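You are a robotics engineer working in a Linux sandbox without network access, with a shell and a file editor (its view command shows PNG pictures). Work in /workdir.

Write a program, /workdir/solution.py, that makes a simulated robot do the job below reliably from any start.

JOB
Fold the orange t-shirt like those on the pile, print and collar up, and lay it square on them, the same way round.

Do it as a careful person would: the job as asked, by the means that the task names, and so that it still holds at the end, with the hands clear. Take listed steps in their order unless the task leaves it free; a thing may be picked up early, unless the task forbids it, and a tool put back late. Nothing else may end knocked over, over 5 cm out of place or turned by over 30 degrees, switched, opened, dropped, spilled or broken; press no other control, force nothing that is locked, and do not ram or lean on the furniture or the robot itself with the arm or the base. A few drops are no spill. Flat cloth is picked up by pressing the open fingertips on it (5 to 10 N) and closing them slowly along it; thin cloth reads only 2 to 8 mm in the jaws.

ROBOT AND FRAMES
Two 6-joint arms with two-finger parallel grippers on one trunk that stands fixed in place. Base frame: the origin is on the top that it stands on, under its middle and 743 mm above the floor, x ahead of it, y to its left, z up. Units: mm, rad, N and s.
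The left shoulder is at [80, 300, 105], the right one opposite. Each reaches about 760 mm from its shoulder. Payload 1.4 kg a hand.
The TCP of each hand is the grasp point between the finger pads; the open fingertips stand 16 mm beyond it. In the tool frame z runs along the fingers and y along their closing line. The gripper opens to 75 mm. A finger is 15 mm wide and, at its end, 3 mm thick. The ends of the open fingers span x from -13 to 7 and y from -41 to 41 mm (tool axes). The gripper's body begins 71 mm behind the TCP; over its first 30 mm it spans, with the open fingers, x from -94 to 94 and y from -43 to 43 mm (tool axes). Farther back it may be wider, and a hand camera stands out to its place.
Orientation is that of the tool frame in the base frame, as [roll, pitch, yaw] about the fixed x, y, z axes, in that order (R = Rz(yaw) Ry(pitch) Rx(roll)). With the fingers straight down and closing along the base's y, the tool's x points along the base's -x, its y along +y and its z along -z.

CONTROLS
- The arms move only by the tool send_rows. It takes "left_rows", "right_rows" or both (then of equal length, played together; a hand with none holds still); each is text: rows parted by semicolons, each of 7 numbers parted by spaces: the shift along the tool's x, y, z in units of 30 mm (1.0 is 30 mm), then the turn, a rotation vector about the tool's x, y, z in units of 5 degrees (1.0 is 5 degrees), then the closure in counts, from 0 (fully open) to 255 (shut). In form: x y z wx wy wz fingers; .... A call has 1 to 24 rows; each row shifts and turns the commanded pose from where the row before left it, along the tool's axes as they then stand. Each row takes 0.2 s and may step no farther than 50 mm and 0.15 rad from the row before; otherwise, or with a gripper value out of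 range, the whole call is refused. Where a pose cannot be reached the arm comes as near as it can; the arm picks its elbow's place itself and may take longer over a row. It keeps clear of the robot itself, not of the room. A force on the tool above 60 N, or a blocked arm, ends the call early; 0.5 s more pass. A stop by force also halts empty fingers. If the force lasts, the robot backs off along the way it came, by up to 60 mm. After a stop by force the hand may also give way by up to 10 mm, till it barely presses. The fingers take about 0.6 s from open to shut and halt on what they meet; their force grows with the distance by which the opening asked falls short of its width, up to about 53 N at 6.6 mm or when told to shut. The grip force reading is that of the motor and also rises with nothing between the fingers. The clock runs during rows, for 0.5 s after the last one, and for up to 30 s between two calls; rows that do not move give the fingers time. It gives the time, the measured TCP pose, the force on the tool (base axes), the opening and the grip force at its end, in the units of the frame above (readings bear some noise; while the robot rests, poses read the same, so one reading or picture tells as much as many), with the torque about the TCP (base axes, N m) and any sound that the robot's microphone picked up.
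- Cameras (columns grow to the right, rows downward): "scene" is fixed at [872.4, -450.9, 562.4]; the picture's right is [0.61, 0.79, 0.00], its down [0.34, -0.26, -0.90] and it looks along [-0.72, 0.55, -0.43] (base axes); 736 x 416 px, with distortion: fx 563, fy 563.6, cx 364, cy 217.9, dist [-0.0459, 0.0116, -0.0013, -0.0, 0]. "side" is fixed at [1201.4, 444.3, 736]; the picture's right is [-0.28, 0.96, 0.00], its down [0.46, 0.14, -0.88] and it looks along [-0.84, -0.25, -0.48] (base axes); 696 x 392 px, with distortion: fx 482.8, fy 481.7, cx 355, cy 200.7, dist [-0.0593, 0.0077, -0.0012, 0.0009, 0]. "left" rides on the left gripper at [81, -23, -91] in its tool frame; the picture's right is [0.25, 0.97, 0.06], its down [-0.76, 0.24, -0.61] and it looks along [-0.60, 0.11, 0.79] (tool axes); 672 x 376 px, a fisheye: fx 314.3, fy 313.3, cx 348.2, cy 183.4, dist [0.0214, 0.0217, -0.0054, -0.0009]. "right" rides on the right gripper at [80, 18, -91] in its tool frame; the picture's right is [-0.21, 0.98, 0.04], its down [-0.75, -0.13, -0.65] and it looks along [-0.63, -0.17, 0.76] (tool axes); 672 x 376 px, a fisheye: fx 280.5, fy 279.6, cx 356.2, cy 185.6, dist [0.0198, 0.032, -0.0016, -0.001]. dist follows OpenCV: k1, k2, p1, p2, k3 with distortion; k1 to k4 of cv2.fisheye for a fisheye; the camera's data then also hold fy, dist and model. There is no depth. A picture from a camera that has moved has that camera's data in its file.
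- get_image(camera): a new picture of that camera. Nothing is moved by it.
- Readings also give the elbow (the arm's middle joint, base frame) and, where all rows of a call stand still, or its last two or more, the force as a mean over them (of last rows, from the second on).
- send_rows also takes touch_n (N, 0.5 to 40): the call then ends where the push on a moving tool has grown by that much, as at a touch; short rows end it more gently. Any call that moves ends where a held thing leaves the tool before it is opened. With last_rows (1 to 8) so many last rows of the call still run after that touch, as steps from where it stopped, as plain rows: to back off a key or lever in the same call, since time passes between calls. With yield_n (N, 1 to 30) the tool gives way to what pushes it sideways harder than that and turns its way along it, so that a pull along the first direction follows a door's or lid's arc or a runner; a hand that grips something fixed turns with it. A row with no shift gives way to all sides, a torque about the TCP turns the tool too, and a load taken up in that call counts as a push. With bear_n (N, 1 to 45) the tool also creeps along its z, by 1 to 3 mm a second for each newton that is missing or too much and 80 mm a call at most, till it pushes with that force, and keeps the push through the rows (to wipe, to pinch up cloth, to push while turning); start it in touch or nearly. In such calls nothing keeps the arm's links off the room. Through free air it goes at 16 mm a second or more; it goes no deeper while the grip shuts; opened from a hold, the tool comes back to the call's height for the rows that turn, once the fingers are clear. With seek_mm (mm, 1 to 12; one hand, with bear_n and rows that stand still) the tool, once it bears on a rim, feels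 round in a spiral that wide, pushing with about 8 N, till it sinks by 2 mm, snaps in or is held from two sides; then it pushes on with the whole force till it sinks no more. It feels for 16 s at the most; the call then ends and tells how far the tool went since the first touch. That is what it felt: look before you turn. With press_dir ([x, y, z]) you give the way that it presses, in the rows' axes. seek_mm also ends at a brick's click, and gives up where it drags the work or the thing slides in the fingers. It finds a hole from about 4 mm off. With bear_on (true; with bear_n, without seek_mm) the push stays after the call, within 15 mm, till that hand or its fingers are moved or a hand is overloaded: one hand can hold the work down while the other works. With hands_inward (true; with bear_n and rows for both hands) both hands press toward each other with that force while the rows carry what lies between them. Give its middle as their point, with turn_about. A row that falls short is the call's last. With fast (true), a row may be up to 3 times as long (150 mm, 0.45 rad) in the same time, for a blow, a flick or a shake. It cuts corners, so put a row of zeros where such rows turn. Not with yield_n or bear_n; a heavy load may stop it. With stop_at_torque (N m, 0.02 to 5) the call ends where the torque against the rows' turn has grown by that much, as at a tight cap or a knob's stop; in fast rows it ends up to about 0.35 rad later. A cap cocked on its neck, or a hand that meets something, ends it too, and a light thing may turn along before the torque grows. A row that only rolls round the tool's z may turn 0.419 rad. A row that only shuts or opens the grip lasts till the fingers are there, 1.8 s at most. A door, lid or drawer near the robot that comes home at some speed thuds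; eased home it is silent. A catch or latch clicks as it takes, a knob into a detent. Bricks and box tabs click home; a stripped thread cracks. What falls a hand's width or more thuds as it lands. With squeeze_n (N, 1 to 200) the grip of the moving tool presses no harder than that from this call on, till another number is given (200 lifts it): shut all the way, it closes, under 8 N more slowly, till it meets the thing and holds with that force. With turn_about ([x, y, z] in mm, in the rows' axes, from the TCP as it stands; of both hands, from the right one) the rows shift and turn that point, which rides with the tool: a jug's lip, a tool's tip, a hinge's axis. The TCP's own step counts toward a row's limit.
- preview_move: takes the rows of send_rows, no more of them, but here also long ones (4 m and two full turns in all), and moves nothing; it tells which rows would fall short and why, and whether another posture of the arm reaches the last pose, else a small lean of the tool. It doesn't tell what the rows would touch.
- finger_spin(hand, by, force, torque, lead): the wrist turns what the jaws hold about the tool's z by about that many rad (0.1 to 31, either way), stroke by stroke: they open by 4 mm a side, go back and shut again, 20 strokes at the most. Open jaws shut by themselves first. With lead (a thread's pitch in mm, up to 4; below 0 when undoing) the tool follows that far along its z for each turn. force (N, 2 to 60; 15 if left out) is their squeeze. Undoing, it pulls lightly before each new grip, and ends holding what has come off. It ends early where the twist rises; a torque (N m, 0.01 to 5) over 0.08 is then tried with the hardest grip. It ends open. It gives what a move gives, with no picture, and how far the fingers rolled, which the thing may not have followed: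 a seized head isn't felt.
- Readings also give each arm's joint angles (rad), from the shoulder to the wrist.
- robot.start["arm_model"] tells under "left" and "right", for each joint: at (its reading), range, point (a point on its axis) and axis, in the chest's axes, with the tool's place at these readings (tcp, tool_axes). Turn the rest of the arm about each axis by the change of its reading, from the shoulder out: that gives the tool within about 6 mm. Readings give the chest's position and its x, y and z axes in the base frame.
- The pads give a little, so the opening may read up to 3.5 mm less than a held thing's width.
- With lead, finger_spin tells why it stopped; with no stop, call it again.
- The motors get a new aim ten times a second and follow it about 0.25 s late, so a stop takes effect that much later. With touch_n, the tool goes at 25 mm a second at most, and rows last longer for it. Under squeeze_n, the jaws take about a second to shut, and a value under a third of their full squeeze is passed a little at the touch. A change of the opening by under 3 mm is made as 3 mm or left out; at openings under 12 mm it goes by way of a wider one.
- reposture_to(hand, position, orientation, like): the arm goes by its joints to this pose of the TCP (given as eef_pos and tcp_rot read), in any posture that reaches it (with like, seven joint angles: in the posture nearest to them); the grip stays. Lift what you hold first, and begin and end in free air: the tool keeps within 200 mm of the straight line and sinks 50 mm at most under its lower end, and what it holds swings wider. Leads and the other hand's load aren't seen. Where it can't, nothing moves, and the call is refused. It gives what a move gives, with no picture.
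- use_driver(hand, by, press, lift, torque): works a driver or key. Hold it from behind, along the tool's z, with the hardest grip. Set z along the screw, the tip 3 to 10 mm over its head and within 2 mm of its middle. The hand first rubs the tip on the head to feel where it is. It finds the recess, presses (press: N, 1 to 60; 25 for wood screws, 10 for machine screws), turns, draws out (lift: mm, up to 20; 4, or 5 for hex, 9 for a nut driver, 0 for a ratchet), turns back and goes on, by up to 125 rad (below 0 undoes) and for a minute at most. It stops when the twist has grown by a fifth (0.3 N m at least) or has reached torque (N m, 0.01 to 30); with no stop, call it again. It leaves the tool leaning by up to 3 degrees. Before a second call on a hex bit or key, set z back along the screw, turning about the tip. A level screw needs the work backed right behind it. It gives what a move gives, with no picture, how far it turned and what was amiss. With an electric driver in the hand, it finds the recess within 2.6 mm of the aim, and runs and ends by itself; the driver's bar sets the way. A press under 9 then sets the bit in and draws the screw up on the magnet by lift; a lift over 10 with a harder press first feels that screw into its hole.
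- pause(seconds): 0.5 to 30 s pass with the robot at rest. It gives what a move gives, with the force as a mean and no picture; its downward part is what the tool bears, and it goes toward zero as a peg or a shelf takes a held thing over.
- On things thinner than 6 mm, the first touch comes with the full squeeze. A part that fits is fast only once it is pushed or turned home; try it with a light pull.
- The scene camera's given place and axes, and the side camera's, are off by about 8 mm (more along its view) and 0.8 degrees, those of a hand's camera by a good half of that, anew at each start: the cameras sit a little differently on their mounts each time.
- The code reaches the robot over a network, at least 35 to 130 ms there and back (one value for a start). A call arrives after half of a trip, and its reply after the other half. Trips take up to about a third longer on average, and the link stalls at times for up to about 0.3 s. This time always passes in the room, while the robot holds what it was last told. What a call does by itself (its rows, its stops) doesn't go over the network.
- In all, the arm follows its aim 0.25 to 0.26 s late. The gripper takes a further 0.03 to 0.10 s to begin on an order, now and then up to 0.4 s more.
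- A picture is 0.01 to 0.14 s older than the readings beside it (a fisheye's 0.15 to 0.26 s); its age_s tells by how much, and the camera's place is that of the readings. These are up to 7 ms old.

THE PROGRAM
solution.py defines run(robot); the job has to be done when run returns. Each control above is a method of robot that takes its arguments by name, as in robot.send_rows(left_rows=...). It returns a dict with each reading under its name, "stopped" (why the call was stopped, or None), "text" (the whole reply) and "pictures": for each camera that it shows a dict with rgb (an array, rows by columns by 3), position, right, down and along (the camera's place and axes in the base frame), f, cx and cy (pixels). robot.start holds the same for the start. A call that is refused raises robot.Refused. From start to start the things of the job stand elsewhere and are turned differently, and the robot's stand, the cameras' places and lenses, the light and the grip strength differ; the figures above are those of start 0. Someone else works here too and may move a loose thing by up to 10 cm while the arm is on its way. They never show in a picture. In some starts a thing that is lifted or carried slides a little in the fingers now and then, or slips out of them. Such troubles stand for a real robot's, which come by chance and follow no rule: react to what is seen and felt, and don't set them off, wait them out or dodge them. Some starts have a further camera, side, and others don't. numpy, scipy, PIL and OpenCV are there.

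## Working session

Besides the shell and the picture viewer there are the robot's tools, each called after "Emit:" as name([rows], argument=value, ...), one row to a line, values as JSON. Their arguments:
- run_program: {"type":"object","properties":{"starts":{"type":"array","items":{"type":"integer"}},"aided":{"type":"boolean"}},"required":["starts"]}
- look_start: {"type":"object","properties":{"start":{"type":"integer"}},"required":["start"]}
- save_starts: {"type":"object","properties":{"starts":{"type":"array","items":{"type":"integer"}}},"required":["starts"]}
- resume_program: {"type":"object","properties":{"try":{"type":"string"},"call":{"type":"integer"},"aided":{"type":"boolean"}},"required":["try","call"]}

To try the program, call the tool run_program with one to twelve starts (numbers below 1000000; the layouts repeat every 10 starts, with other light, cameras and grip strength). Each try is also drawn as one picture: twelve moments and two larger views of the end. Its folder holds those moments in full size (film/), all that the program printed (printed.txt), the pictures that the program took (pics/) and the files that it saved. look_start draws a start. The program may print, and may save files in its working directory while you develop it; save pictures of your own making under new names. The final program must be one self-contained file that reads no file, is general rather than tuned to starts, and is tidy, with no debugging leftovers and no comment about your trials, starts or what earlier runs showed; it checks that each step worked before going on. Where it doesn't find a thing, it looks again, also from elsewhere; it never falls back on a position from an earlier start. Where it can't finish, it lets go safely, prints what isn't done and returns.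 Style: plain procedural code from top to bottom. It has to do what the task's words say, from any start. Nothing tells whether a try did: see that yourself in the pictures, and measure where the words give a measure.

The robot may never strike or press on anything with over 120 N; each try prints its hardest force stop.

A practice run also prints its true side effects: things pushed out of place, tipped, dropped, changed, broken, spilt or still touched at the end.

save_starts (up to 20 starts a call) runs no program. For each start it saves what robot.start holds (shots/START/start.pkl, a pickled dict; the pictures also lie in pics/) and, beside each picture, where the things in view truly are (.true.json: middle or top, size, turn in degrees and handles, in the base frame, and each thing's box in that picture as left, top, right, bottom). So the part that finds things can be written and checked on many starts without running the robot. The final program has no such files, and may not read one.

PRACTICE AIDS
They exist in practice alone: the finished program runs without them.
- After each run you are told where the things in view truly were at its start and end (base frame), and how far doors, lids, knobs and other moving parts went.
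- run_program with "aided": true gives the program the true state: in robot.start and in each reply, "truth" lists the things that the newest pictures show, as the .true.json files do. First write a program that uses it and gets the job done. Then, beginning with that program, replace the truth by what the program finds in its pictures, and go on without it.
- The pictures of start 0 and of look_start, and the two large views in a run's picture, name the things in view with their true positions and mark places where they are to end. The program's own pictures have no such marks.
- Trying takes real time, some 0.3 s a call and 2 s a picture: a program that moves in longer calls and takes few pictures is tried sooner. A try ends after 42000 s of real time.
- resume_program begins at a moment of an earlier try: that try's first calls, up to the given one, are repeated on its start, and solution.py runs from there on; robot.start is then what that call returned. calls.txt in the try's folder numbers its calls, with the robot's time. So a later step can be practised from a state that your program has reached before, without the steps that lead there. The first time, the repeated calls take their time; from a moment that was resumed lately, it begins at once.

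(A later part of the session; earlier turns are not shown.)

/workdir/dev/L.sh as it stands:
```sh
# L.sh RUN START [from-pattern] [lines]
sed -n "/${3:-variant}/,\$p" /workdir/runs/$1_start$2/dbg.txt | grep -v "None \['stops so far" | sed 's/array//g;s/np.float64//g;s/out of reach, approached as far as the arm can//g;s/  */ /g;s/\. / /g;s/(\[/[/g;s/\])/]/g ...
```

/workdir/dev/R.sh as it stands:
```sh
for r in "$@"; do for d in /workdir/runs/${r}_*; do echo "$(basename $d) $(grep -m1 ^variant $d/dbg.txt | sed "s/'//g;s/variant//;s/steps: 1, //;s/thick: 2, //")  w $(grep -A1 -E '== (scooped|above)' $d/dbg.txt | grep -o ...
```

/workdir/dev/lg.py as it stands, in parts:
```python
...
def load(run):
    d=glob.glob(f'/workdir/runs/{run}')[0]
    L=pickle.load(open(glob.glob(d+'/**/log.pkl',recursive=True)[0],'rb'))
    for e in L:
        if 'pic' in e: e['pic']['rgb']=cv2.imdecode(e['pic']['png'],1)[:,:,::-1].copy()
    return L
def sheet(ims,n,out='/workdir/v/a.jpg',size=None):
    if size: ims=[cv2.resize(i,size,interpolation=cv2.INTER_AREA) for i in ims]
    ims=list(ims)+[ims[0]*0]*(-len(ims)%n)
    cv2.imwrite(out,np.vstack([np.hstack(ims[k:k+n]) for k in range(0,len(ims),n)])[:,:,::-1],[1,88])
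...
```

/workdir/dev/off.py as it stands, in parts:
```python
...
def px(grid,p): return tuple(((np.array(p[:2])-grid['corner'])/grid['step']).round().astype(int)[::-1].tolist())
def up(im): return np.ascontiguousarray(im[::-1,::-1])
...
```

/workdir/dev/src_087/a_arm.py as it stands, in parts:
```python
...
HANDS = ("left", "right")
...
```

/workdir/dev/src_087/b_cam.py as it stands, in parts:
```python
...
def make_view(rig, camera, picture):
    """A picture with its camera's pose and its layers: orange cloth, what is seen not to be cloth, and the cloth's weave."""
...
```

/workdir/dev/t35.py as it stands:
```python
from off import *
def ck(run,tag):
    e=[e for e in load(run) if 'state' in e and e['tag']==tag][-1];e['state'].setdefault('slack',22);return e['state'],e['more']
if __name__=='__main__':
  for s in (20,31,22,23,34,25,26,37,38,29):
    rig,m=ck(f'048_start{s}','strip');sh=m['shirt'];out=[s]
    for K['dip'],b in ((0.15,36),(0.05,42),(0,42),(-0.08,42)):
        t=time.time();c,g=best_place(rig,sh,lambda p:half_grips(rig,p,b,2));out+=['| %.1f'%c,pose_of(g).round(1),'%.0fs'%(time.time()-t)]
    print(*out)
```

Emit:
run_program(starts=[100,101,102,203,104,105,206,107,108,209,114,119], aided=true)

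```text
start 100: the program ran to its end; ended at 881 s after 678 calls; force stops 0; side effects: none; picture: runs/092_start100/film.png
truly, at the start (base frame, mm): orange club t-shirt middle [310.0, 100.0, 0.0], its own corners (two of the hem, then the upper outer ends) [[530.0, -12.0, -1.0], [263.0, -149.0, -1.0], [224.0, 72.0, 16.0], [459.0, 297.0, -1.0]], the middle of its top edge [219.0, 258.0, -1.0], 96% lying open; shirt basket middle [515.0, 448.0, 29.0], turned 28.0 degrees; folded club t-shirt middle [667.0, 202.0, 38.0]; folded club t-shirt middle [663.0, 204.0, 18.0]; shirt board middle [664.0, 204.0, 3.0], turned 13.0 degrees
truly, at the end (base frame, mm): orange club t-shirt middle [216.0, -33.0, 13.0], its own corners (two of the hem, then the upper outer ends) [[122.0, -35.0, 6.0], [137.0, -26.0, 5.0], [239.0, -65.0, 19.0], [165.0, -117.0, 9.0]], the middle of its top edge [227.0, 31.0, 5.0], 22% lying open; shirt basket middle [515.0, 448.0, 29.0], turned 28.0 degrees; folded club t-shirt middle [667.0, 202.0, 38.0]; folded club t-shirt middle [663.0, 204.0, 18.0]; shirt board middle [664.0, 204.0, 3.0], turned 13.0 degrees

start 101: the program ran to its end; ended at 526 s after 364 calls; force stops 0; side effects: none; picture: runs/092_start101/film.png
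truly, at the start (base frame, mm): orange club t-shirt middle [317.0, 246.0, -3.0], its own corners (two of the hem, then the upper outer ends) [[100.0, 114.0, -4.0], [126.0, 414.0, -3.0], [438.0, 466.0, -2.0], [398.0, 7.0, -2.0]], the middle of its top edge [497.0, 230.0, -4.0], 100% lying open; folded club t-shirt middle [428.0, 577.0, 35.0]; folded club t-shirt middle [425.0, 574.0, 16.0]; shirt board middle [425.0, 575.0, 0.0], turned 84.0 degrees; shirt basket middle [119.0, 616.0, 27.0], turned 87.0 degrees
truly, at the end (base frame, mm): orange club t-shirt middle [430.0, 570.0, 59.0], its own corners (two of the hem, then the upper outer ends) [[344.0, 567.0, 61.0], [349.0, 591.0, 68.0], [409.0, 527.0, 64.0], [386.0, 582.0, 54.0]], the middle of its top edge [339.0, 584.0, 65.0], 26% lying open; folded club t-shirt middle [428.0, 577.0, 35.0]; folded club t-shirt middle [425.0, 574.0, 16.0]; shirt board middle [425.0, 575.0, 0.0], turned 84.0 degrees

start 102: the program ran to its end; ended at 594 s after 455 calls; force stops 0; side effects: none; picture: runs/092_start102/film.png
truly, at the start (base frame, mm): orange club t-shirt middle [296.0, 81.0, -7.0], its own corners (two of the hem, then the upper outer ends) [[44.0, 112.0, -8.0], [250.0, 331.0, -8.0], [525.0, 177.0, 5.0], [211.0, -155.0, -6.0]], the middle of its top edge [427.0, -42.0, -8.0], 100% lying open; shirt basket middle [399.0, 475.0, 23.0], turned 19.0 degrees; folded club t-shirt middle [609.0, 242.0, 32.0]; folded club t-shirt middle [605.0, 241.0, 12.0]; shirt board middle [605.0, 242.0, -3.0], turned 58.0 degrees
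truly, at the end (base frame, mm): orange club t-shirt middle [604.0, 245.0, 55.0], its own corners (two of the hem, then the upper outer ends) [[528.0, 289.0, 59.0], [537.0, 305.0, 62.0], [567.0, 213.0, 59.0], [573.0, 258.0, 47.0]], the middle of its top edge [532.0, 302.0, 65.0], 24% lying open; folded club t-shirt middle [609.0, 242.0, 31.0]; shirt basket middle [399.0, 475.0, 23.0], turned 19.0 degrees; folded club t-shirt middle [605.0, 241.0, 12.0]; shirt board middle [605.0, 242.0, -3.0], turned 58.0 degrees

start 203: the program ran to its end; ended at 537 s after 392 calls; force stops 0; side effects: none; picture: runs/092_start203/film.png
truly, at the start (base frame, mm): orange club t-shirt middle [316.0, 165.0, -7.0], its own corners (two of the hem, then the upper outer ends) [[563.0, 224.0, -8.0], [426.0, 4.0, -8.0], [135.0, -10.0, -8.0], [311.0, 415.0, -7.0]], the middle of its top edge [149.0, 233.0, -8.0], 100% lying open; folded club t-shirt middle [602.0, 398.0, 31.0]; folded club t-shirt middle [598.0, 396.0, 12.0]; shirt board middle [598.0, 397.0, -4.0], turned 75.0 degrees; shirt basket middle [360.0, 562.0, 23.0], turned 59.0 degrees
truly, at the end (base frame, mm): orange club t-shirt middle [583.0, 396.0, 55.0], its own corners (two of the hem, then the upper outer ends) [[506.0, 402.0, 58.0], [514.0, 439.0, 69.0], [573.0, 424.0, 50.0], [576.0, 452.0, 57.0]], the middle of its top edge [501.0, 426.0, 62.0], 24% lying open; folded club t-shirt middle [601.0, 398.0, 31.0]; folded club t-shirt middle [598.0, 396.0, 12.0]; shirt board middle [598.0, 397.0, -4.0], turned 75.0 degrees; shirt basket middle [360.0, 562.0, 23.0], turned 59.0 degrees

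start 104: the program ran to its end; ended at 739 s after 609 calls; force stops 0; side effects: none; picture: runs/092_start104/film.png
truly, at the start (base frame, mm): orange club t-shirt middle [327.0, -59.0, -1.0], its own corners (two of the hem, then the upper outer ends) [[504.0, -242.0, -1.0], [205.0, -282.0, -1.0], [86.0, 11.0, 0.0], [542.0, 72.0, 0.0]], the middle of its top edge [304.0, 120.0, -1.0], 100% lying open; shirt basket middle [671.0, 164.0, 30.0], turned 9.0 degrees; folded club t-shirt middle [671.0, -139.0, 38.0]; folded club t-shirt middle [666.0, -138.0, 19.0]; shirt board middle [667.0, -137.0, 3.0], turned 31.0 degrees
truly, at the end (base frame, mm): orange club t-shirt middle [426.0, 219.0, 8.0], its own corners (two of the hem, then the upper outer ends) [[378.0, 142.0, 12.0], [334.0, 180.0, 12.0], [407.0, 269.0, 6.0], [381.0, 241.0, 20.0]], the middle of its top edge [351.0, 169.0, 15.0], 27% lying open; folded club t-shirt middle [671.0, -139.0, 38.0]; folded club t-shirt middle [666.0, -138.0, 19.0]; shirt board middle [667.0, -137.0, 3.0], turned 31.0 degrees; shirt basket middle [671.0, 164.0, 30.0], turned 9.0 degrees

start 105: the program ran to its end; ended at 594 s after 462 calls; force stops 0; side effects: none; picture: runs/092_start105/film.png
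truly, at the start (base frame, mm): orange club t-shirt middle [316.0, 153.0, -3.0], its own corners (two of the hem, then the upper outer ends) [[72.0, 101.0, -4.0], [193.0, 377.0, -4.0], [429.0, 189.0, 15.0], [323.0, -92.0, -4.0]], the middle of its top edge [484.0, 89.0, -4.0], 99% lying open; folded club t-shirt middle [502.0, 456.0, 35.0]; folded club t-shirt middle [499.0, 453.0, 15.0]; shirt board middle [499.0, 454.0, 0.0], turned 83.0 degrees; shirt basket middle [249.0, 554.0, 26.0], turned 78.0 degrees
truly, at the end (base frame, mm): orange club t-shirt middle [543.0, 444.0, 56.0], its own corners (two of the hem, then the upper outer ends) [[456.0, 438.0, 70.0], [467.0, 481.0, 65.0], [519.0, 406.0, 63.0], [525.0, 487.0, 53.0]], the middle of its top edge [454.0, 468.0, 60.0], 24% lying open; folded club t-shirt middle [502.0, 456.0, 34.0]; folded club t-shirt middle [499.0, 453.0, 15.0]; shirt board middle [499.0, 454.0, 0.0], turned 83.0 degrees; shirt basket middle [249.0, 554.0, 26.0], turned 78.0 degrees

start 206: the program ran to its end; ended at 571 s after 417 calls; force stops 0; side effects: none; picture: runs/092_start206/film.png
truly, at the start (base frame, mm): orange club t-shirt middle [317.0, -236.0, -3.0], its own corners (two of the hem, then the upper outer ends) [[321.0, -490.0, -4.0], [207.0, -314.0, 22.0], [181.0, -23.0, -3.0], [561.0, -283.0, -3.0]], the middle of its top edge [416.0, -88.0, -4.0], 100% lying open; folded club t-shirt middle [565.0, -538.0, 35.0]; folded club t-shirt middle [564.0, -534.0, 16.0]; shirt board middle [565.0, -534.0, 0.0], turned -32.0 degrees; shirt basket middle [741.0, -307.0, 27.0], turned -36.0 degrees
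truly, at the end (base frame, mm): orange club t-shirt middle [555.0, -558.0, 61.0], its own corners (two of the hem, then the upper outer ends) [[593.0, -474.0, 69.0], [574.0, -559.0, 62.0], [519.0, -532.0, 59.0], [616.0, -543.0, 64.0]], the middle of its top edge [614.0, -484.0, 71.0], 24% lying open; folded club t-shirt middle [565.0, -538.0, 35.0]; folded club t-shirt middle [564.0, -534.0, 16.0]; shirt board middle [565.0, -534.0, 0.0], turned -32.0 degrees; shirt basket middle [741.0, -307.0, 27.0], turned -36.0 degrees

start 107: the program ran to its end; ended at 484 s after 362 calls; force stops 0; side effects: none; picture: runs/092_start107/film.png
truly, at the start (base frame, mm): orange club t-shirt middle [320.0, -131.0, -6.0], its own corners (two of the hem, then the upper outer ends) [[463.0, -337.0, 1.0], [166.0, -333.0, -7.0], [92.0, -26.0, -6.0], [551.0, -35.0, -5.0]], the middle of its top edge [323.0, 49.0, -7.0], 100% lying open; folded club t-shirt middle [581.0, -291.0, 32.0]; folded club t-shirt middle [578.0, -287.0, 13.0]; shirt board middle [580.0, -287.0, -3.0], turned -14.0 degrees; shirt basket middle [711.0, -37.0, 24.0], turned -10.0 degrees
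truly, at the end (base frame, mm): orange club t-shirt middle [584.0, -308.0, 58.0], its own corners (two of the hem, then the upper outer ends) [[565.0, -225.0, 58.0], [616.0, -227.0, 63.0], [542.0, -263.0, 53.0], [641.0, -293.0, 63.0]], the middle of its top edge [601.0, -209.0, 58.0], 26% lying open; folded club t-shirt middle [581.0, -290.0, 32.0]; folded club t-shirt middle [578.0, -287.0, 13.0]; shirt board middle [580.0, -287.0, -3.0], turned -14.0 degrees; shirt basket middle [711.0, -37.0, 24.0], turned -10.0 degrees

start 108: the program ran to its end; ended at 437 s after 333 calls; force stops 0; side effects: none; picture: runs/092_start108/film.png
truly, at the start (base frame, mm): orange club t-shirt middle [321.0, 184.0, -6.0], its own corners (two of the hem, then the upper outer ends) [[575.0, 197.0, -6.0], [409.0, -55.0, -6.0], [109.0, 47.0, -5.0], [363.0, 432.0, -5.0]], the middle of its top edge [170.0, 283.0, -6.0], 100% lying open; folded club t-shirt middle [587.0, 413.0, 33.0]; folded club t-shirt middle [583.0, 410.0, 14.0]; shirt board middle [583.0, 411.0, -2.0], turned 81.0 degrees; shirt basket middle [332.0, 605.0, 25.0], turned 64.0 degrees
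truly, at the end (base frame, mm): orange club t-shirt middle [584.0, 412.0, 57.0], its own corners (two of the hem, then the upper outer ends) [[489.0, 405.0, 56.0], [501.0, 436.0, 69.0], [544.0, 361.0, 54.0], [580.0, 453.0, 56.0]], the middle of its top edge [496.0, 432.0, 71.0], 25% lying open; folded club t-shirt middle [586.0, 413.0, 33.0]; folded club t-shirt middle [583.0, 410.0, 13.0]; shirt board middle [583.0, 411.0, -2.0], turned 81.0 degrees; shirt basket middle [332.0, 605.0, 25.0], turned 64.0 degrees

start 209: the program ran to its end; ended at 502 s after 358 calls; force stops 0; side effects: none; picture: runs/092_start209/film.png
truly, at the start (base frame, mm): orange club t-shirt middle [322.0, 261.0, -6.0], its own corners (two of the hem, then the upper outer ends) [[565.0, 330.0, -7.0], [459.0, 48.0, -7.0], [166.0, 125.0, -8.0], [304.0, 510.0, -7.0]], the middle of its top edge [153.0, 321.0, -7.0], 100% lying open; folded club t-shirt middle [519.0, 613.0, 32.0]; folded club t-shirt middle [516.0, 610.0, 12.0]; shirt board middle [516.0, 611.0, -3.0], turned 85.0 degrees; shirt basket middle [219.0, 672.0, 23.0], turned 81.0 degrees
truly, at the end (base frame, mm): orange club t-shirt middle [525.0, 616.0, 54.0], its own corners (two of the hem, then the upper outer ends) [[432.0, 614.0, 61.0], [428.0, 641.0, 63.0], [531.0, 639.0, 49.0], [510.0, 658.0, 53.0]], the middle of its top edge [440.0, 629.0, 61.0], 24% lying open; folded club t-shirt middle [517.0, 612.0, 31.0]; folded club t-shirt middle [515.0, 610.0, 12.0]; shirt board middle [516.0, 611.0, -3.0], turned 85.0 degrees

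start 114: the program ran to its end; ended at 518 s after 389 calls; force stops 0; side effects: none; picture: runs/092_start114/film.png
truly, at the start (base frame, mm): orange club t-shirt middle [327.0, -59.0, -1.0], its own corners (two of the hem, then the upper outer ends) [[504.0, -242.0, -1.0], [205.0, -282.0, -1.0], [86.0, 11.0, 0.0], [542.0, 72.0, 0.0]], the middle of its top edge [304.0, 120.0, -1.0], 100% lying open; shirt basket middle [671.0, 164.0, 30.0], turned 9.0 degrees; folded club t-shirt middle [671.0, -139.0, 38.0]; folded club t-shirt middle [666.0, -138.0, 19.0]; shirt board middle [667.0, -137.0, 3.0], turned 31.0 degrees
truly, at the end (base frame, mm): orange club t-shirt middle [682.0, -156.0, 63.0], its own corners (two of the hem, then the upper outer ends) [[613.0, -96.0, 74.0], [645.0, -72.0, 72.0], [695.0, -137.0, 61.0], [708.0, -116.0, 66.0]], the middle of its top edge [633.0, -81.0, 71.0], 25% lying open; folded club t-shirt middle [671.0, -139.0, 37.0]; folded club t-shirt middle [666.0, -138.0, 18.0]; shirt board middle [667.0, -137.0, 3.0], turned 31.0 degrees; shirt basket middle [671.0, 164.0, 30.0], turned 9.0 degrees

start 119: the program ran to its end; ended at 539 s after 391 calls; force stops 0; side effects: none; picture: runs/092_start119/film.png
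truly, at the start (base frame, mm): orange club t-shirt middle [322.0, 261.0, -6.0], its own corners (two of the hem, then the upper outer ends) [[565.0, 330.0, -7.0], [459.0, 48.0, -7.0], [166.0, 125.0, -8.0], [304.0, 510.0, -7.0]], the middle of its top edge [153.0, 321.0, -7.0], 100% lying open; folded club t-shirt middle [519.0, 613.0, 32.0]; folded club t-shirt middle [516.0, 610.0, 12.0]; shirt board middle [516.0, 611.0, -3.0], turned 85.0 degrees; shirt basket middle [219.0, 672.0, 23.0], turned 81.0 degrees
truly, at the end (base frame, mm): orange club t-shirt middle [501.0, 617.0, 56.0], its own corners (two of the hem, then the upper outer ends) [[416.0, 621.0, 58.0], [419.0, 638.0, 55.0], [502.0, 615.0, 48.0], [503.0, 678.0, 59.0]], the middle of its top edge [411.0, 633.0, 57.0], 22% lying open; folded club t-shirt middle [519.0, 613.0, 31.0]; folded club t-shirt middle [516.0, 610.0, 12.0]; shirt board middle [516.0, 611.0, -3.0], turned 85.0 degrees
```

```bash
cd /workdir/dev; bash R.sh 092 | cut -c1-210; W=170 bash L.sh 092 104 "CHECKPOINT strip" 110
```

```text
092_start100  {ahead: 0}  w  top 
one: the shirt has lost its shape.
end mean -128 492 | neck -68 467 | corners -170 413, -13 464, -59 590, -236 519 | turn 20 | z -35 -6 | board 3 2
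092_start101  {ahead: 0}  w   8.7  8.4 top 42.0
held, measured None mean -2 7 | neck 81 3 | corners -90 -71, 78 -71, 85 83, -86 88 | turn -1 | z 14 50 | board 2 2
end mean -3 7 | neck 89 2 | corners -92 -71, 82 -74, 85 87, -87 89 | turn -1 | z 14 34 | board 3 2
092_start102  {ahead: 20}  w   8.2  7.9 top 34.0
167 send_rows None ['left hand out of reach, approached as far as the arm can: row 3 (row 3: the arm would meet the other arm; short by 5.0 mm and 0.017 rad)']
held, measured None mean 7 0 | neck 92 -8 | corners -80 -71, 86 -79, 91 68, -69 77 | turn -3 | z 15 45 | board 2 2
end mean 6 0 | neck 97 -10 | corners -82 -71, 84 -84, 90 71, -71 78 | turn -4 | z 13 32 | board 3 2
092_start104  {ahead: 0}  w   75.1  74.8  74.5  75.1 top 31.0
601 send_rows None ['left hand out of reach, approached as far as the arm can: row 10 (row 10: the arm would meet the other arm; short by 6.0 mm and 0.017 rad)']
one: the folded shirt is not on the pile.
end mean 433 26 | neck 429 116 | corners 360 -67, 519 -49, 496 134, 350 108 | turn 8 | z -40 -19 | board 4 2
092_start105  {ahead: -20}  w   8.2  7.9 top 37.0
held, measured None mean -39 7 | neck 44 -9 | corners -129 -64, 36 -80, 51 73, -118 87 | turn -5 | z 12 46 | board 1 2
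one: the shirt does not lie square on the pile.
end mean -42 7 | neck 49 -6 | corners -130 -65, 37 -82, 49 76, -119 90 | turn -5 | z 11 46 | board 3 2
092_start107  {ahead: 0}  w   6.6  6.4 top 39.0
held, measured None mean -15 -9 | neck 73 -3 | corners -93 -90, 84 -74, 68 64, -110 61 | turn 3 | z 16 51 | board 2 1
end mean -17 -7 | neck 83 0 | corners -95 -90, 84 -76, 67 75, -111 62 | turn 4 | z 15 34 | board 3 2
092_start108  {ahead: 0}  w   7.8  7.8 top 46.0
held, measured None mean 2 1 | neck 83 -4 | corners -81 -64, 71 -80, 102 61, -80 81 | turn -6 | z 17 59 | board 2 2
end mean 2 1 | neck 92 -5 | corners -83 -66, 82 -81, 103 67, -82 81 | turn -5 | z 14 37 | board 3 2
092_start114  {ahead: -20}  w   6.5  6.5 top 47.0
held, measured None mean -19 -1 | neck 65 1 | corners -104 -74, 62 -78, 58 75, -100 78 | turn -1 | z 16 52 | board 3 3
end mean -20 -1 | neck 69 3 | corners -104 -75, 63 -78, 60 78, -101 78 | turn 0 | z 15 41 | board 4 2
092_start119  {ahead: 0}  w   8.3  7.8 top 42.0
held, measured [-34.  -5.] mean -8 -7 | neck 71 -18 | corners -95 -65, 69 -76, 87 40, -84 76 | turn -8 | z 16 52 | board 2 2
held, measured [-11. -11.] mean 19 -3 | neck 98 -14 | corners -68 -61, 96 -72, 114 44, -58 79 | turn -8 | z 15 50 | board 2 2
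end mean 18 -2 | neck 109 -11 | corners -69 -62, 104 -75, 116 50, -58 80 | turn -7 | z 14 35 | board 3 2
092_start203  {ahead: 0}  w   8.2  8.1 top 40.0
held, measured [-35.  -8.] mean -11 -1 | neck 63 -11 | corners -100 -67, 68 -85, 75 64, -90 80 | turn -6 | z 14 45 | board 2 1
held, measured [-10.  -3.] mean 18 6 | neck 93 -4 | corners -72 -61, 100 -78, 106 69, -59 88 | turn -6 | z 14 46 | board 3 2
end mean 17 7 | neck 104 -1 | corners -74 -61, 98 -78, 105 74, -62 90 | turn -6 | z 14 36 | board 3 2
092_start206  {ahead: -20}  w   6.5  6.5 top 41.0
held, measured None mean -20 -3 | neck 62 -13 | corners -96 -77, 61 -79, 59 75, -106 69 | turn 1 | z 15 59 | board 2 2
end mean -22 -2 | neck 72 -13 | corners -100 -76, 56 -82, 64 79, -107 73 | turn 0 | z 15 40 | board 3 2
092_start209  {ahead: 0}  w   7.9  7.9 top 41.0
held, measured None mean -7 -4 | neck 67 -7 | corners -91 -68, 69 -78, 94 48, -91 70 | turn -5 | z 15 53 | board 1 2
end mean -8 -5 | neck 78 -10 | corners -94 -69, 90 -68, 96 58, -93 71 | turn -2 | z 12 37 | board 1 1
CHECKPOINT strip 235
short 14 slack 29 area 15171
best place 3.7 (320,-11) 152 sc
choose 7.6 limit 4.0 None
choose 0.1 limit 3.0 [(0.1)], {'right': ([271., -62.], [-0.71, 0.71, 0 ], [-0.14, -0.14, -0.98]), 'left': ([340., 170.], [0.38, 0.92, 0 ], [ 0.36, -0.15, -0.92])})
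slide 12
== slid seen call 260 clock 333.3 real 1045
 (322,-12) 154 scale 1.01 covered 0.95
 edges [[-75, -81, -81, -79, -83], [75, 79, 81, 81, 81]]
short 12 slack 29 area 15010
best place 2.6 (322,-12) 154 sc
choose 2.6 limit 3.9 [(2.6)], {'left': ([206., 106.], [-0.89, 0.45, -0.05], [-0.22, -0.52, -0.82]), 'right': ([170., -1.], [-0.89, 0.45, -0.05], [ 0.22, 0.33, -0.92])})
== pinch True call 267 clock 355.5 real 1128
 left [198.8 107.6 -1 ] off [ -3.1 -14.4 21.5] q [-0.32 0.01 2.53 0.61 0.65 -1.45] F [-0.9, 2.1, 10.4] w 6.1
 right [163.4 1.6 11.4] off [ 2.8 25.2 19.8] q [1.27 0.04 2.22 0.46 0.08 0.08] F [-0.9, 0.5, 8.3] w 4.3
== lead True call 268 clock 356.7 real 1149
 left [221.7 96.7 62.6] off [-1.7 -1 -1 ] q [-0.33 -0.08 2.31 0.89 0.65 -1.47] F [-0.3, 0.9, 0.3] w 4.1
 right [186.8 -9.1 58.6] off [ 1.4 -0.1 0.6] q [ 1.14 -0.04 2.11 0.64 -0.03 -0.01] F [0.2, 0.0, -0.3] w 4.1
== lead True call 269 clock 357.9 real 1165
 left [299.5 60.1 126.1] off [-2.4 2 -0.3] q [-0.36 0.16 1.79 1.14 0.64 -1.51] F [-2.5, 0.3, -0.7] w 4.1
 right [258.3 -46.3 116.2] off [ 2 -1.4 0.7] q [ 0.78 0 1.85 0.93 -0.29 -0.3 ] F [-1.2, -0.3, -0.9] w 4.1
== lead True call 270 clock 359.1 real 1183
 left [398.2 10.8 125.9] off [-1.9 2.2 2.4] q [-0.39 0.59 1.19 1.28 0.64 -1.54] F [-2.6, 1.4, -0.8] w 4.1
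 right [345.9 -90.3 114.8] off [ 1.1 -0.5 1 ] q [ 0.45 0.3 1.52 1.16 -0.5 -0.62] F [-1.2, -0.3, -1.0] w 4.1
== lead True call 271 clock 360.5 real 1205
 left [465.2 -22.4 41.2] off [0.5 1.6 6.4] q [-0.4 0.99 0.83 1.24 0.64 -1.56] F [-1.0, 0.4, 0.8] w 4.1
 right [ 403.7 -119 36.4] off [0.5 0.3 1.5] q [ 0.27 0.69 1.32 1.23 -0.65 -0.83] F [-0.5, -0.7, -0.2] w 4.1
== fold seen call 285 clock 374.9 real 1261
 (408,-51) -28 scale 1.0 size [190.36 168.13] top 32.79 print 4128.75
CHECKPOINT packet 288
== pile seen call 306 clock 394.4 real 1282
 (673,-137) 120 scale 1.0 size [201.18 188.34] top 50.13 print 5004.0
== flat seen call 318 clock 406.6 real 1294
 (408,-51) -28 scale 1.0 size [190.36 168.69] top 32.15 print 4178.25
best place 1.4 (328,148) -138 s
best place 1.1 (288,48) -108 sc
hold {'hand': 'right', 'flip': 0, 'skew': (0.8), 'steep': 0.3, 'at': [42.23, -2.87], 'hang': (137.40665025788894), 'ahead': (16.400000000000002)}
best place 1.4 (328,148) -138 s
choose 1660.4 limit 1.7 None
choose 0.0 limit 3.0 None
choose 0.0 limit 3.0 [(0.0)], {'right': ([409., -51.], [-0.38, 0.92, 0 ], [ 0., 0., -1.])})
slide 12
== slid seen call 351 clock 446.4 real 1482
 (359,64) -98 scale 1.0 size [188.48 169.24] top 29.44 print 4338.0
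best place 0.8 (359,144) -138 s
choose 104.4 limit 2.1 None
choose 0.0 limit 3.0 [(0.0)], {'left': ([360., 64.], [1., 0., 0.], [ 0., 0., -1.])})
slide 12
== slid seen call 374 clock 472.0 real 1613
 (356,141) -143 scale 1.0 size [189.62 171.56] top 29.45 print 4479.75
best place 0.0 (356,141) -143 s
choose 0.0 limit 4.3 [(0.0)], {'right': ([309., 31.], [-0.04, -0.32, -0.95], [ 0.13, 0.94, -0.32]), 'left': ([409., 180.], [-0.59, 0.81, 0 ], [-0.16, -0.12, -0.98])})
CHECKPOINT scoop 378
== scooped call 389 clock 495.0 real 1784
 right [304.5 28.7 106.2] off [-2.5 -2.4 -0.1] q [ 0.74 -0.1 2.68 -0.6 -0.65 -1.88] F [-0.2, -0.2, -0.6] w 75.1
 scooped [[365.0, 148.0, 8.0], 31.0), [666.0, -138.0, 19.0], 28.0), [671.0, -139.0, 38.0], 48.0)]
== pile seen call 410 clock 512.4 real 1802
 (673,-137) 120 scale 1.0 size [201.06 188.34] top 49.97 print 5028.75
== flat seen call 422 clock 524.9 real 1814
 (353,148) -145 scale 1.0 size [189.36 168.12] top 30.01 print 4410.0
best place 0.7 (353,148) -175 s
best place 0.7 (353,148) -115 s
hold {'hand': 'right', 'flip': 0, 'skew': (0.8), 'steep': 0.3, 'at': [41.73, -2.87], 'hang': (136.40996802540593), 'ahead': (16.400000000000002)}
best place 0.7 (353,148) -175 s
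choose 2.7 limit 1.0 None
choose 0.0 limit 3.0 [(0.0)], {'left': ([354., 148.], [1., 0., 0.], [ 0., 0., -1.])})
slide 12
== slid seen call 445 clock 552.8 real 1944
 (351,148) -172 scale 1.0 size [190.55 170.18] top 27.78 print 4495.5
best place 0.0 (351,148) -172 s
choose 0.0 limit 1.3 [(0.0)], {'right': ([257., 75.], [-0.19, -0.26, -0.95], [ 0.57, 0.76, -0.32]), 'left': ([416., 157.], [-0.13, 0.99, 0 ], [-0.2 , -0.03, -0.98])})
CHECKPOINT scoop 449
== scooped call 460 clock 575.5 real 2131
 right [256.5 73.1 105 ] off [-0.3 -2.7 -3.1] q [ 1.35 -0.01 2.61 -0.68 0.39 -1.48] F [0.6, -0.4, -0.9] w 74.8
 scooped [[364.0, 149.0, 8.0], 30.0)]
== pile seen call 481 clock 593.1 real 2151
 (673,-136) 119 scale 1.0 size [201.8 187.99] top 50.0 print 4986.0
== flat seen call 493 clock 605.7 real 2164
 (351,151) -172 scale 1.0 size [187.9 170.51] top 30.14 print 4443.75
best place 0.8 (351,271) -172 s
hold {'hand': 'right', 'flip': 0, 'skew': (0.8), 'steep': 0.3, 'at': [41 , -2.87], 'hang': (134.95072870704826), 'ahead': (16.400000000000002)}
best place 0.8 (351,271) -172 s
choose 3.2 limit 1.1 None
choose 0.0 limit 3.0 [(0.0)], {'left': ([352., 151.], [1., 0., 0.], [ 0., 0., -1.])})
slide 12
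== slid seen call 516 clock 633.9 real 2322
 (358,267) -172 scale 1.0 size [189.12 169.35] top 27.47 print 4511.25
best place 0.6 (358,267) -172 s
choose 0.6 limit 1.9 [(1.0)], {'right': ([264., 195.], [-0.2 , -0.26, -0.95], [ 0.57, 0.76, -0.32]), 'left': ([423., 276.], [0.27, 0.96, 0 ], [ 0.54, -0.15, -0.83])})
CHECKPOINT scoop 523
== scooped call 534 clock 656.0 real 2461
 right [262.5 194.9 102.7] off [-0.8 -1 -3.2] q [ 1.41 0.4 2.1 -0.58 0.45 -1.46] F [0.1, -0.4, -1.1] w 74.5
 scooped [[374.0, 265.0, 8.0], 29.0)]
== pile seen call 555 clock 673.8 real 2480
 (673,-138) 119 scale 1.0 size [201.67 187.39] top 50.04 print 5042.25
== flat seen call 567 clock 686.6 real 2492
 (360,266) -170 scale 1.0 size [190.17 169.75] top 27.19 print 4486.5
best place 1.2 (420,206) -140 s
hold {'hand': 'right', 'flip': 0, 'skew': (0.8), 'steep': 0.3, 'at': [42.13, -2.87], 'hang': (137.2159222667197), 'ahead': (16.400000000000002)}
best place 1.2 (420,206) -140 s
choose 12.7 limit 1.5 None
choose 0.0 limit 3.0 [(0.0)], {'left': ([361., 267.], [1., 0., 0.], [ 0., 0., -1.])})
slide 12
== slid seen call 590 clock 715.3 real 2574
 (415,215) -144 scale 1.0 size [190.95 169.36] top 26.9 print 4578.75
best place 0.8 (235,215) -144 s
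choose 1.3 limit 2.0 [(1.3)], {'right': ([366., 106.], [-0.05, -0.32, -0.95], [ 0.14, 0.94, -0.32]), 'left': ([468., 254.], [-0.22, 0.98, 0 ], [ 0.55, 0.12, -0.83])})
CHECKPOINT scoop 594
NOTE 601 send_rows None ['left hand : row 10 (row 10: the arm would meet the other arm; short by 6.0 mm and 0.017 rad)']
== scooped call 605 clock 736.5 real 2657
```

```bash
cd /workdir/dev && W=150 bash L.sh 092 100 "CHECKPOINT strip" 60; head -3 story.py strip.py | cut -c1-200
```

```text
CHECKPOINT strip 502
short 77 slack 81 area 11670
best place 2.4 (281,40) 27 scal
choose 10.8 limit 2.7 None
choose 0.0 limit 3.0 [(0.0)], {'left': ([266., 129.], [-0.38, 0.92, 0 ], [ 0., 0., -1.]), 'right': ([296., -88.], [-0.71, 0.71, 0 ], [ 0., 0., -1.])})
slide 12
== slid seen call 551 clock 713.4 real 2482
 (294,35) 35 scale 0.99 covered 0.71
 edges [[0, 0, -83, -47, -81], [0, 0, 83, 79, 75]]
short 78 slack 81 area 11505
best place 2.2 (234,-4) 35 scal
choose 16.4 limit 3.5 None
choose 0.0 limit 3.0 [(0.0)], {'left': ([383., 99.], [1., 0., 0.], [ 0., 0., -1.]), 'right': ([205., -28.], [0.71, 0.71, 0 ], [ 0., 0., -1.])})
slide 12
== slid seen call 577 clock 752.6 real 2566
 (234,-2) 35 scale 0.99 covered 0.68
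 edges [[0, 0, -85, -49, -83], [0, 0, 87, 83, 75]]
short 88 slack 81 area 11224
choose 0.1 limit 40.0 [(0.1)], {'right': ([151., 4.], [0.71, 0.71, 0 ], [-0.28, 0.28, -0.92]), 'left': ([327., 115.], [1., 0., 0.], [ 0., 0., -1.])})
slide 12
== slid seen call 601 clock 780.5 real 2645
 (235,-3) 34 scale 0.99 covered 0.73
 edges [[0, 0, -81, -49, -79], [0, 0, 81, 77, 77]]
short 66 slack 81 area 11835
best place 1.8 (235,-3) 34 scal
choose 1.7 limit 6.0 [(1.7)], {'right': ([400., 42.], [ 0.84, 0.55, -0.05], [-0.34, 0.45, -0.82]), 'left': ([322., 124.], [ 0.84, 0.54, -0.05], [ 0.17
== pinch True call 608 clock 799.1 real 2710
 right [398.5 47.4 1.5] off [ 1.8 22.2 37.3] q [ 0.53 0.94 1.1 1.12 -0.62 1.44] F [0.8, 1.8, 8.7] w 6.1
 left [332 128 4.1] off [25.4 -9.5 18.4] q [-0.48 0.1 2.17 0.53 0.29 0.49] F [1.0, 1.6, 7.8] w 4.6
== lead True call 609 clock 800.8 real 2728
 right [382.1 35.1 50.8] off [-4.6 1.8 -1.9] q [ 0.52 0.73 1.27 1.09 -0.62 1.43] F [0.8, 1.1, -0.2] w 5.3
 left [315.1 113.2 43.8] off [ 4.2 -3.2 -1.8] q [-0.55 0 2.1 0.66 0.26 0.44] F [1.0, -0.2, -0.3] w 4.6
== lead True call 610 clock 802.1 real 2742
 right [323 -5.8 99.9] off [-4.5 -0.4 -5 ] q [ 0.5 0.3 1.72 0.93 -0.62 1.41] F [2.0, 1.5, 0.1] w 5.3
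 left [265.4 79.2 89.6] off [ 4.7 -4.6 -1.4] q [-0.8 -0.12 2.04 0.81 0.1 0.23] F [0.5, -0.1, 0.1] w 4.6
== lead True call 611 clock 803.3 real 2756
 right [250.6 -55.6 100 ] off [-3 -1.7 -4.4] q [ 0.46 -0.12 2.21 0.74 -0.64 1.36] F [-1.0, 0.6, -0.1] w 4.9
 left [201.7 36.5 94.8] off [ 3.7 -6.6 2.8] q [-1.13 -0.13 2.03 0.83 -0.1 -0.05] F [1.1, -0.7, 0.1] w 4.6
== lead True call 612 clock 804.8 real 2773
 right [203 -86.8 34 ] off [-1.9 -1 -1.3] q [ 0.36 -0.24 2.68 0.32 -0.76 1.21] F [-1.2, 0.9, 1.8] w 4.9
 left [159.3 8.2 39.5] off [ 2.7 -8.1 4.1] q [-1.37 0.01 2.12 0.68 -0.27 -0.25] F [1.5, -1.2, 0.5] w 4.2
== fold seen call 638 clock 831.9 real 2816
 (200,-22) -146 scale 1.0 size [151.61 168.62] top 33.08 print -54.0
Not done: the shirt has lost its shape.
TRUE end mean -128 492 | neck -68 467 | corners -170 413, -13 464, -59 590, -236 519 | turn 20 | z -35 -6 | board 3 2
==> story.py <==
import sys
from off import *
# story.py RUN:starts ncols width [h] : every map of the open shirt and the first of the packet, collar up

==> strip.py <==
from t35 import *
# strip.py RUN_startN,... : flat, strip (rgb, height), packet (rgb, height)
w=int(sys.argv[2]);cols=[]
```

```bash
cd /workdir/dev && python story.py 092:100 7 270; W=130 bash L.sh 092 100 "CHECKPOINT flat" 150 | grep -v -E "^ (edges|left|right)|^choose|^slide|lead" | head -70
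```

```text
CHECKPOINT flat 85
best place 1.6 (286,75) -122 sc
short 0 slack 14 area 29709
best place 1.6 (286,75) -122 sc
== slid seen call 109 clock 129.2 real 319
 (288,68) -120 scale 0.99 covered 0.88
short 63 slack 14 area 28946
== slid seen call 135 clock 163.8 real 418
 (322,78) -119 scale 0.99 covered 0.84
short 34 slack 14 area 27532
short 34 slack 49 area 27532
best place 0.5 (282,78) -119 sc
== slid seen call 158 clock 192.2 real 509
 (298,69) -122 scale 0.99 covered 0.81
short 44 slack 49 area 26514
best place 0.4 (298,69) -122 sc
best place 1.3 (318,169) 177 sc
== slid seen call 183 clock 224.1 real 637
 (329,173) 175 scale 0.99 covered 0.79
short 60 slack 49 area 26073
best place 0.6 (309,173) 175 sc
== pinch True call 190 clock 236.6 real 691
== fold seen call 208 clock 255.1 real 739
 (327,169) 174 scale 0.99 covered 0.8
short 63 slack 49 area 26417
best place 0.7 (327,169) 174 sc
== pinch False call 215 clock 268.4 real 792
== fold seen call 231 clock 283.2 real 822
 (329,167) 174 scale 0.99 covered 0.81
short 0 slack 49 area 26497
best place 1.0 (329,167) 174 sc
== pinch False call 240 clock 296.6 real 883
== fold seen call 256 clock 312.6 real 917
 (329,167) 174 scale 0.99 covered 0.81
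short 2 slack 49 area 26623
short 0 slack 49 area 26623
best place 1.2 (269,67) -125 sc
== slid seen call 280 clock 347.5 real 1050
 (265,84) -33 scale 0.99 covered 0.67
short 95 slack 49 area 21875
== slid seen call 303 clock 375.2 real 1150
 (237,97) -28 scale 0.99 covered 0.68
short 68 slack 49 area 22819
best place 1.5 (297,97) -128 sc
== slid seen call 327 clock 411.3 real 1315
 (288,69) -93 scale 0.99 covered 0.68
short 91 slack 49 area 23480
== slid seen call 350 clock 437.4 real 1416
 (306,90) -87 scale 0.99 covered 0.72
short 56 slack 49 area 24869
== slid seen call 373 clock 464.7 real 1519
 (306,105) -83 scale 0.99 covered 0.7
short 64 slack 49 area 23551
short 64 slack 79 area 23551
best place 0.7 (266,25) -73 sca
== pinch True call 380 clock 478.7 real 1576
== fold seen call 400 clock 499.2 real 1679
 (304,106) -76 scale 0.99 covered 0.73
short 73 slack 79 area 18699
best place 1.7 (324,166) 43 sca
== slid seen call 424 clock 537.5 real 1834
 (342,121) -2 scale 0.99 covered 0.74
short 79 slack 79 area 19243
== slid seen call 450 clock 571.3 real 1963
 (340,122) -1 scale 0.99 covered 0.76
short 66 slack 79 area 19249
short 66 slack 81 area 19249
best place 1.5 (280,42) 98 scal
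== slid seen call 474 clock 608.1 real 2121
 (267,38) 103 scale 0.99 covered 0.74
```

View /workdir/v/a.jpg

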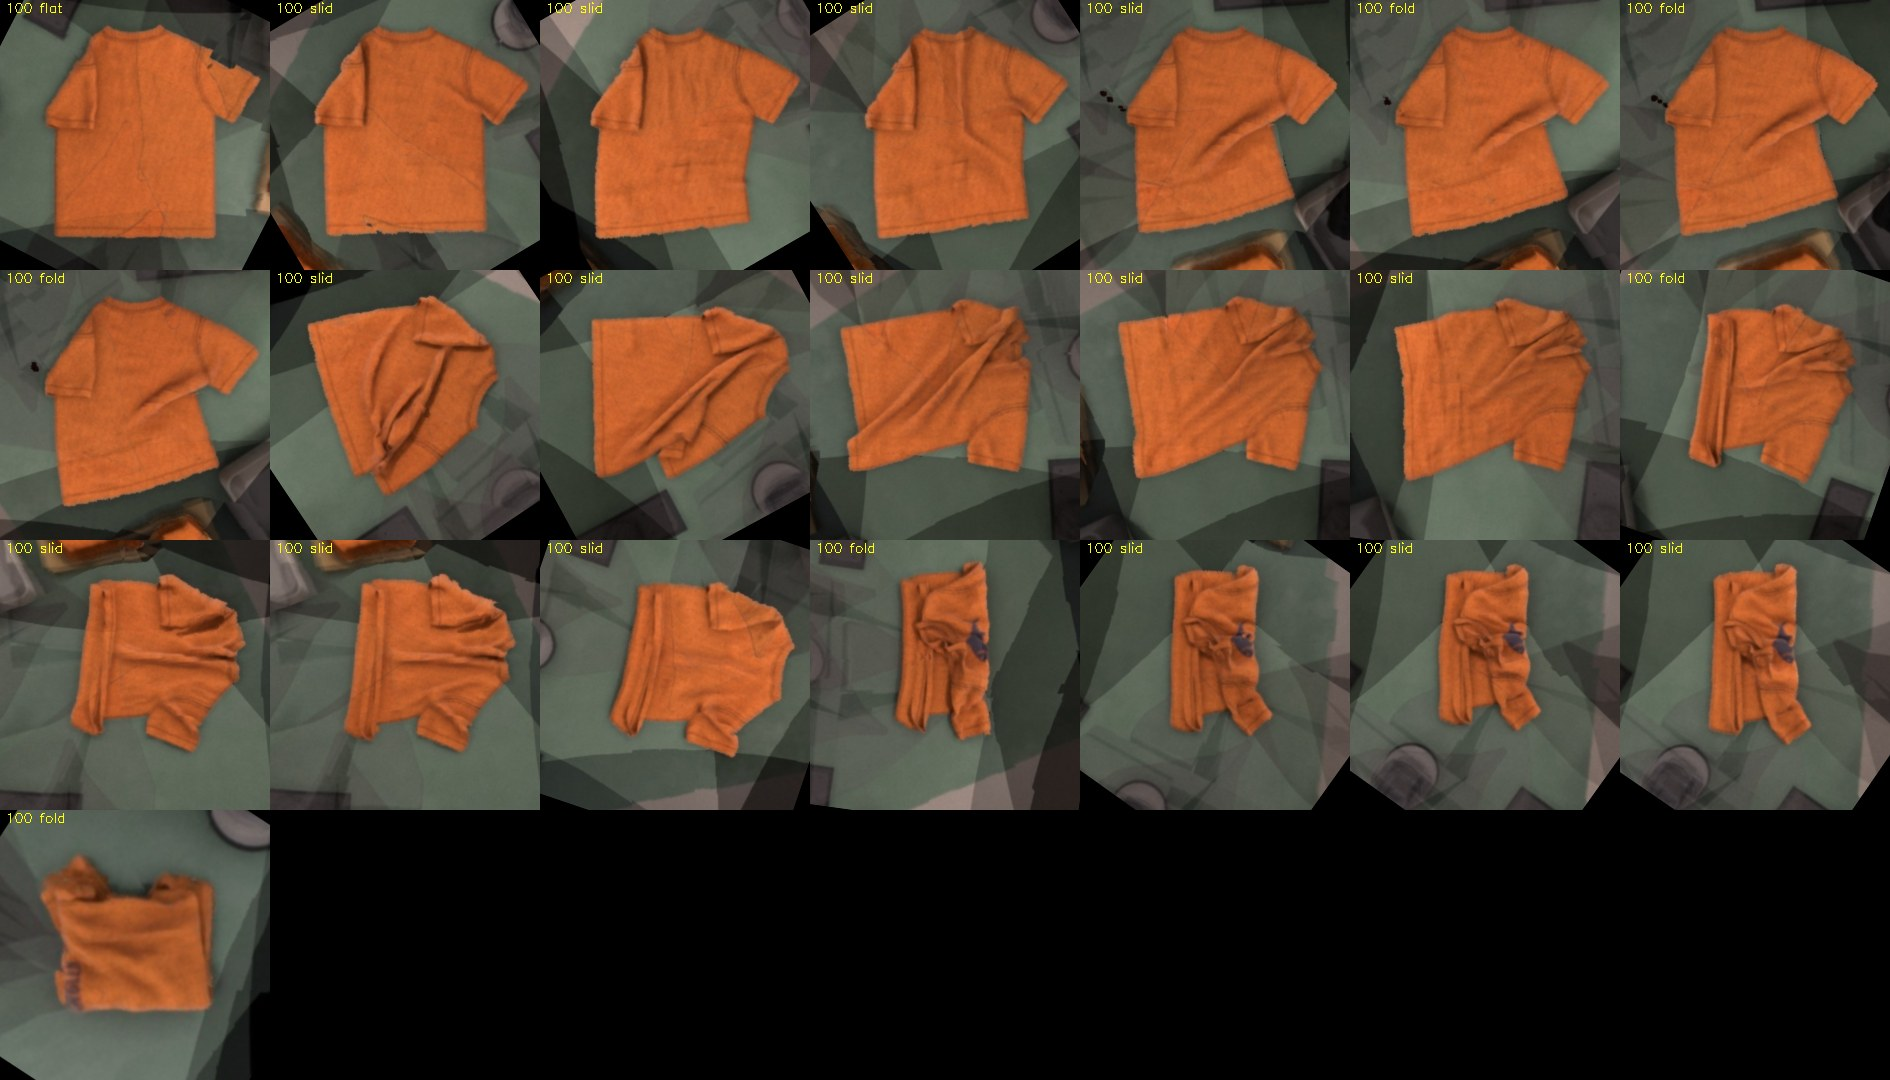

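```bash
cd /workdir/dev && cat > t64.py <<'E'
from t35 import *
L=load('092_start100');rig,m=ck('092_start100','flat');sh=m['shirt']
maps=[e for e in L if 'map' in e and e['tag']!='pile'][:3];ims=[]
for e in maps:
    M=e['map'];rgb=cv2.imdecode(M['rgb'],1);c=np.unpackbits(M['cloth'])[:rgb.shape[0]*rgb.shape[1]].reshape(rgb.shape[:2])
    cv2.drawContours(rgb,cv2.findContours(c,cv2.RETR_LIST,cv2.CHAIN_APPROX_NONE)[0],-1,(0,255,255),1)
    cv2.polylines(rgb,[np.array([px(M,p) for p in e['lines'][0]])],True,(255,255,255),1);ims.append(cv2.resize(up(rgb),(480,480)))
ims.append(cv2.resize(up(np.dstack([rig['shape']*255]*3).astype('u1')),(480,480)))
for e in maps[:2]:
    i=[k for k,x in enumerate(L) if x is e][0]
    for x in [x for x in L[:i] if x.get('cam') in HANDS][-4:]:
        rig['reply']=x['reply'];v=make_view(rig,x['cam'],x['pic']);im=v['rgb'].copy()
        for lay,col in (('cloth',(0,255,255)),('bare',(255,0,255))): cv2.drawContours(im,cv2.findContours(v[lay].astype('u1'),cv2.RETR_LIST,cv2.CHAIN_APPROX_NONE)[0],-1,col,1)
        ims.append(cv2.resize(im[:,100:580],(480,480)))
sheet(ims,4)
E
python t64.py;  W=200 bash L.sh 092 100 "CHECKPOINT flat" 14
```

```text
CHECKPOINT flat 85
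best place 1.6 (286,75) -122 sc
short 0 slack 14 area 29709
best place 1.6 (286,75) -122 sc
choose 3.9 limit 1.9 None
choose 1.0 limit 3.0 [(1.0)], {'right': ([170., 143.], [0.71, 0.71, 0 ], [-0.28, 0.28, -0.92]), 'left': ([449., 35.], [0.71, 0.71, 0 ], [ 0.28, -0.28, -0.92])})
slide 12
== slid seen call 109 clock 129.2 real 319
 (288,68) -120 scale 0.99 covered 0.88
 edges [[-155, -151, -149, -229, -147], [69, 151, 153, 147, 103]]
short 63 slack 14 area 28946
choose 0.5 limit 40.0 [(0.5)], {'right': ([410., 147.], [-0.71, 0.71, 0 ], [ 0.4 , 0.4 , -0.83]), 'left': ([200., 145.], [ 0.71, -0.71, 0 ], [ 0., 0., -1.])})
slide 12
== slid seen call 135 clock 163.8 real 418
```

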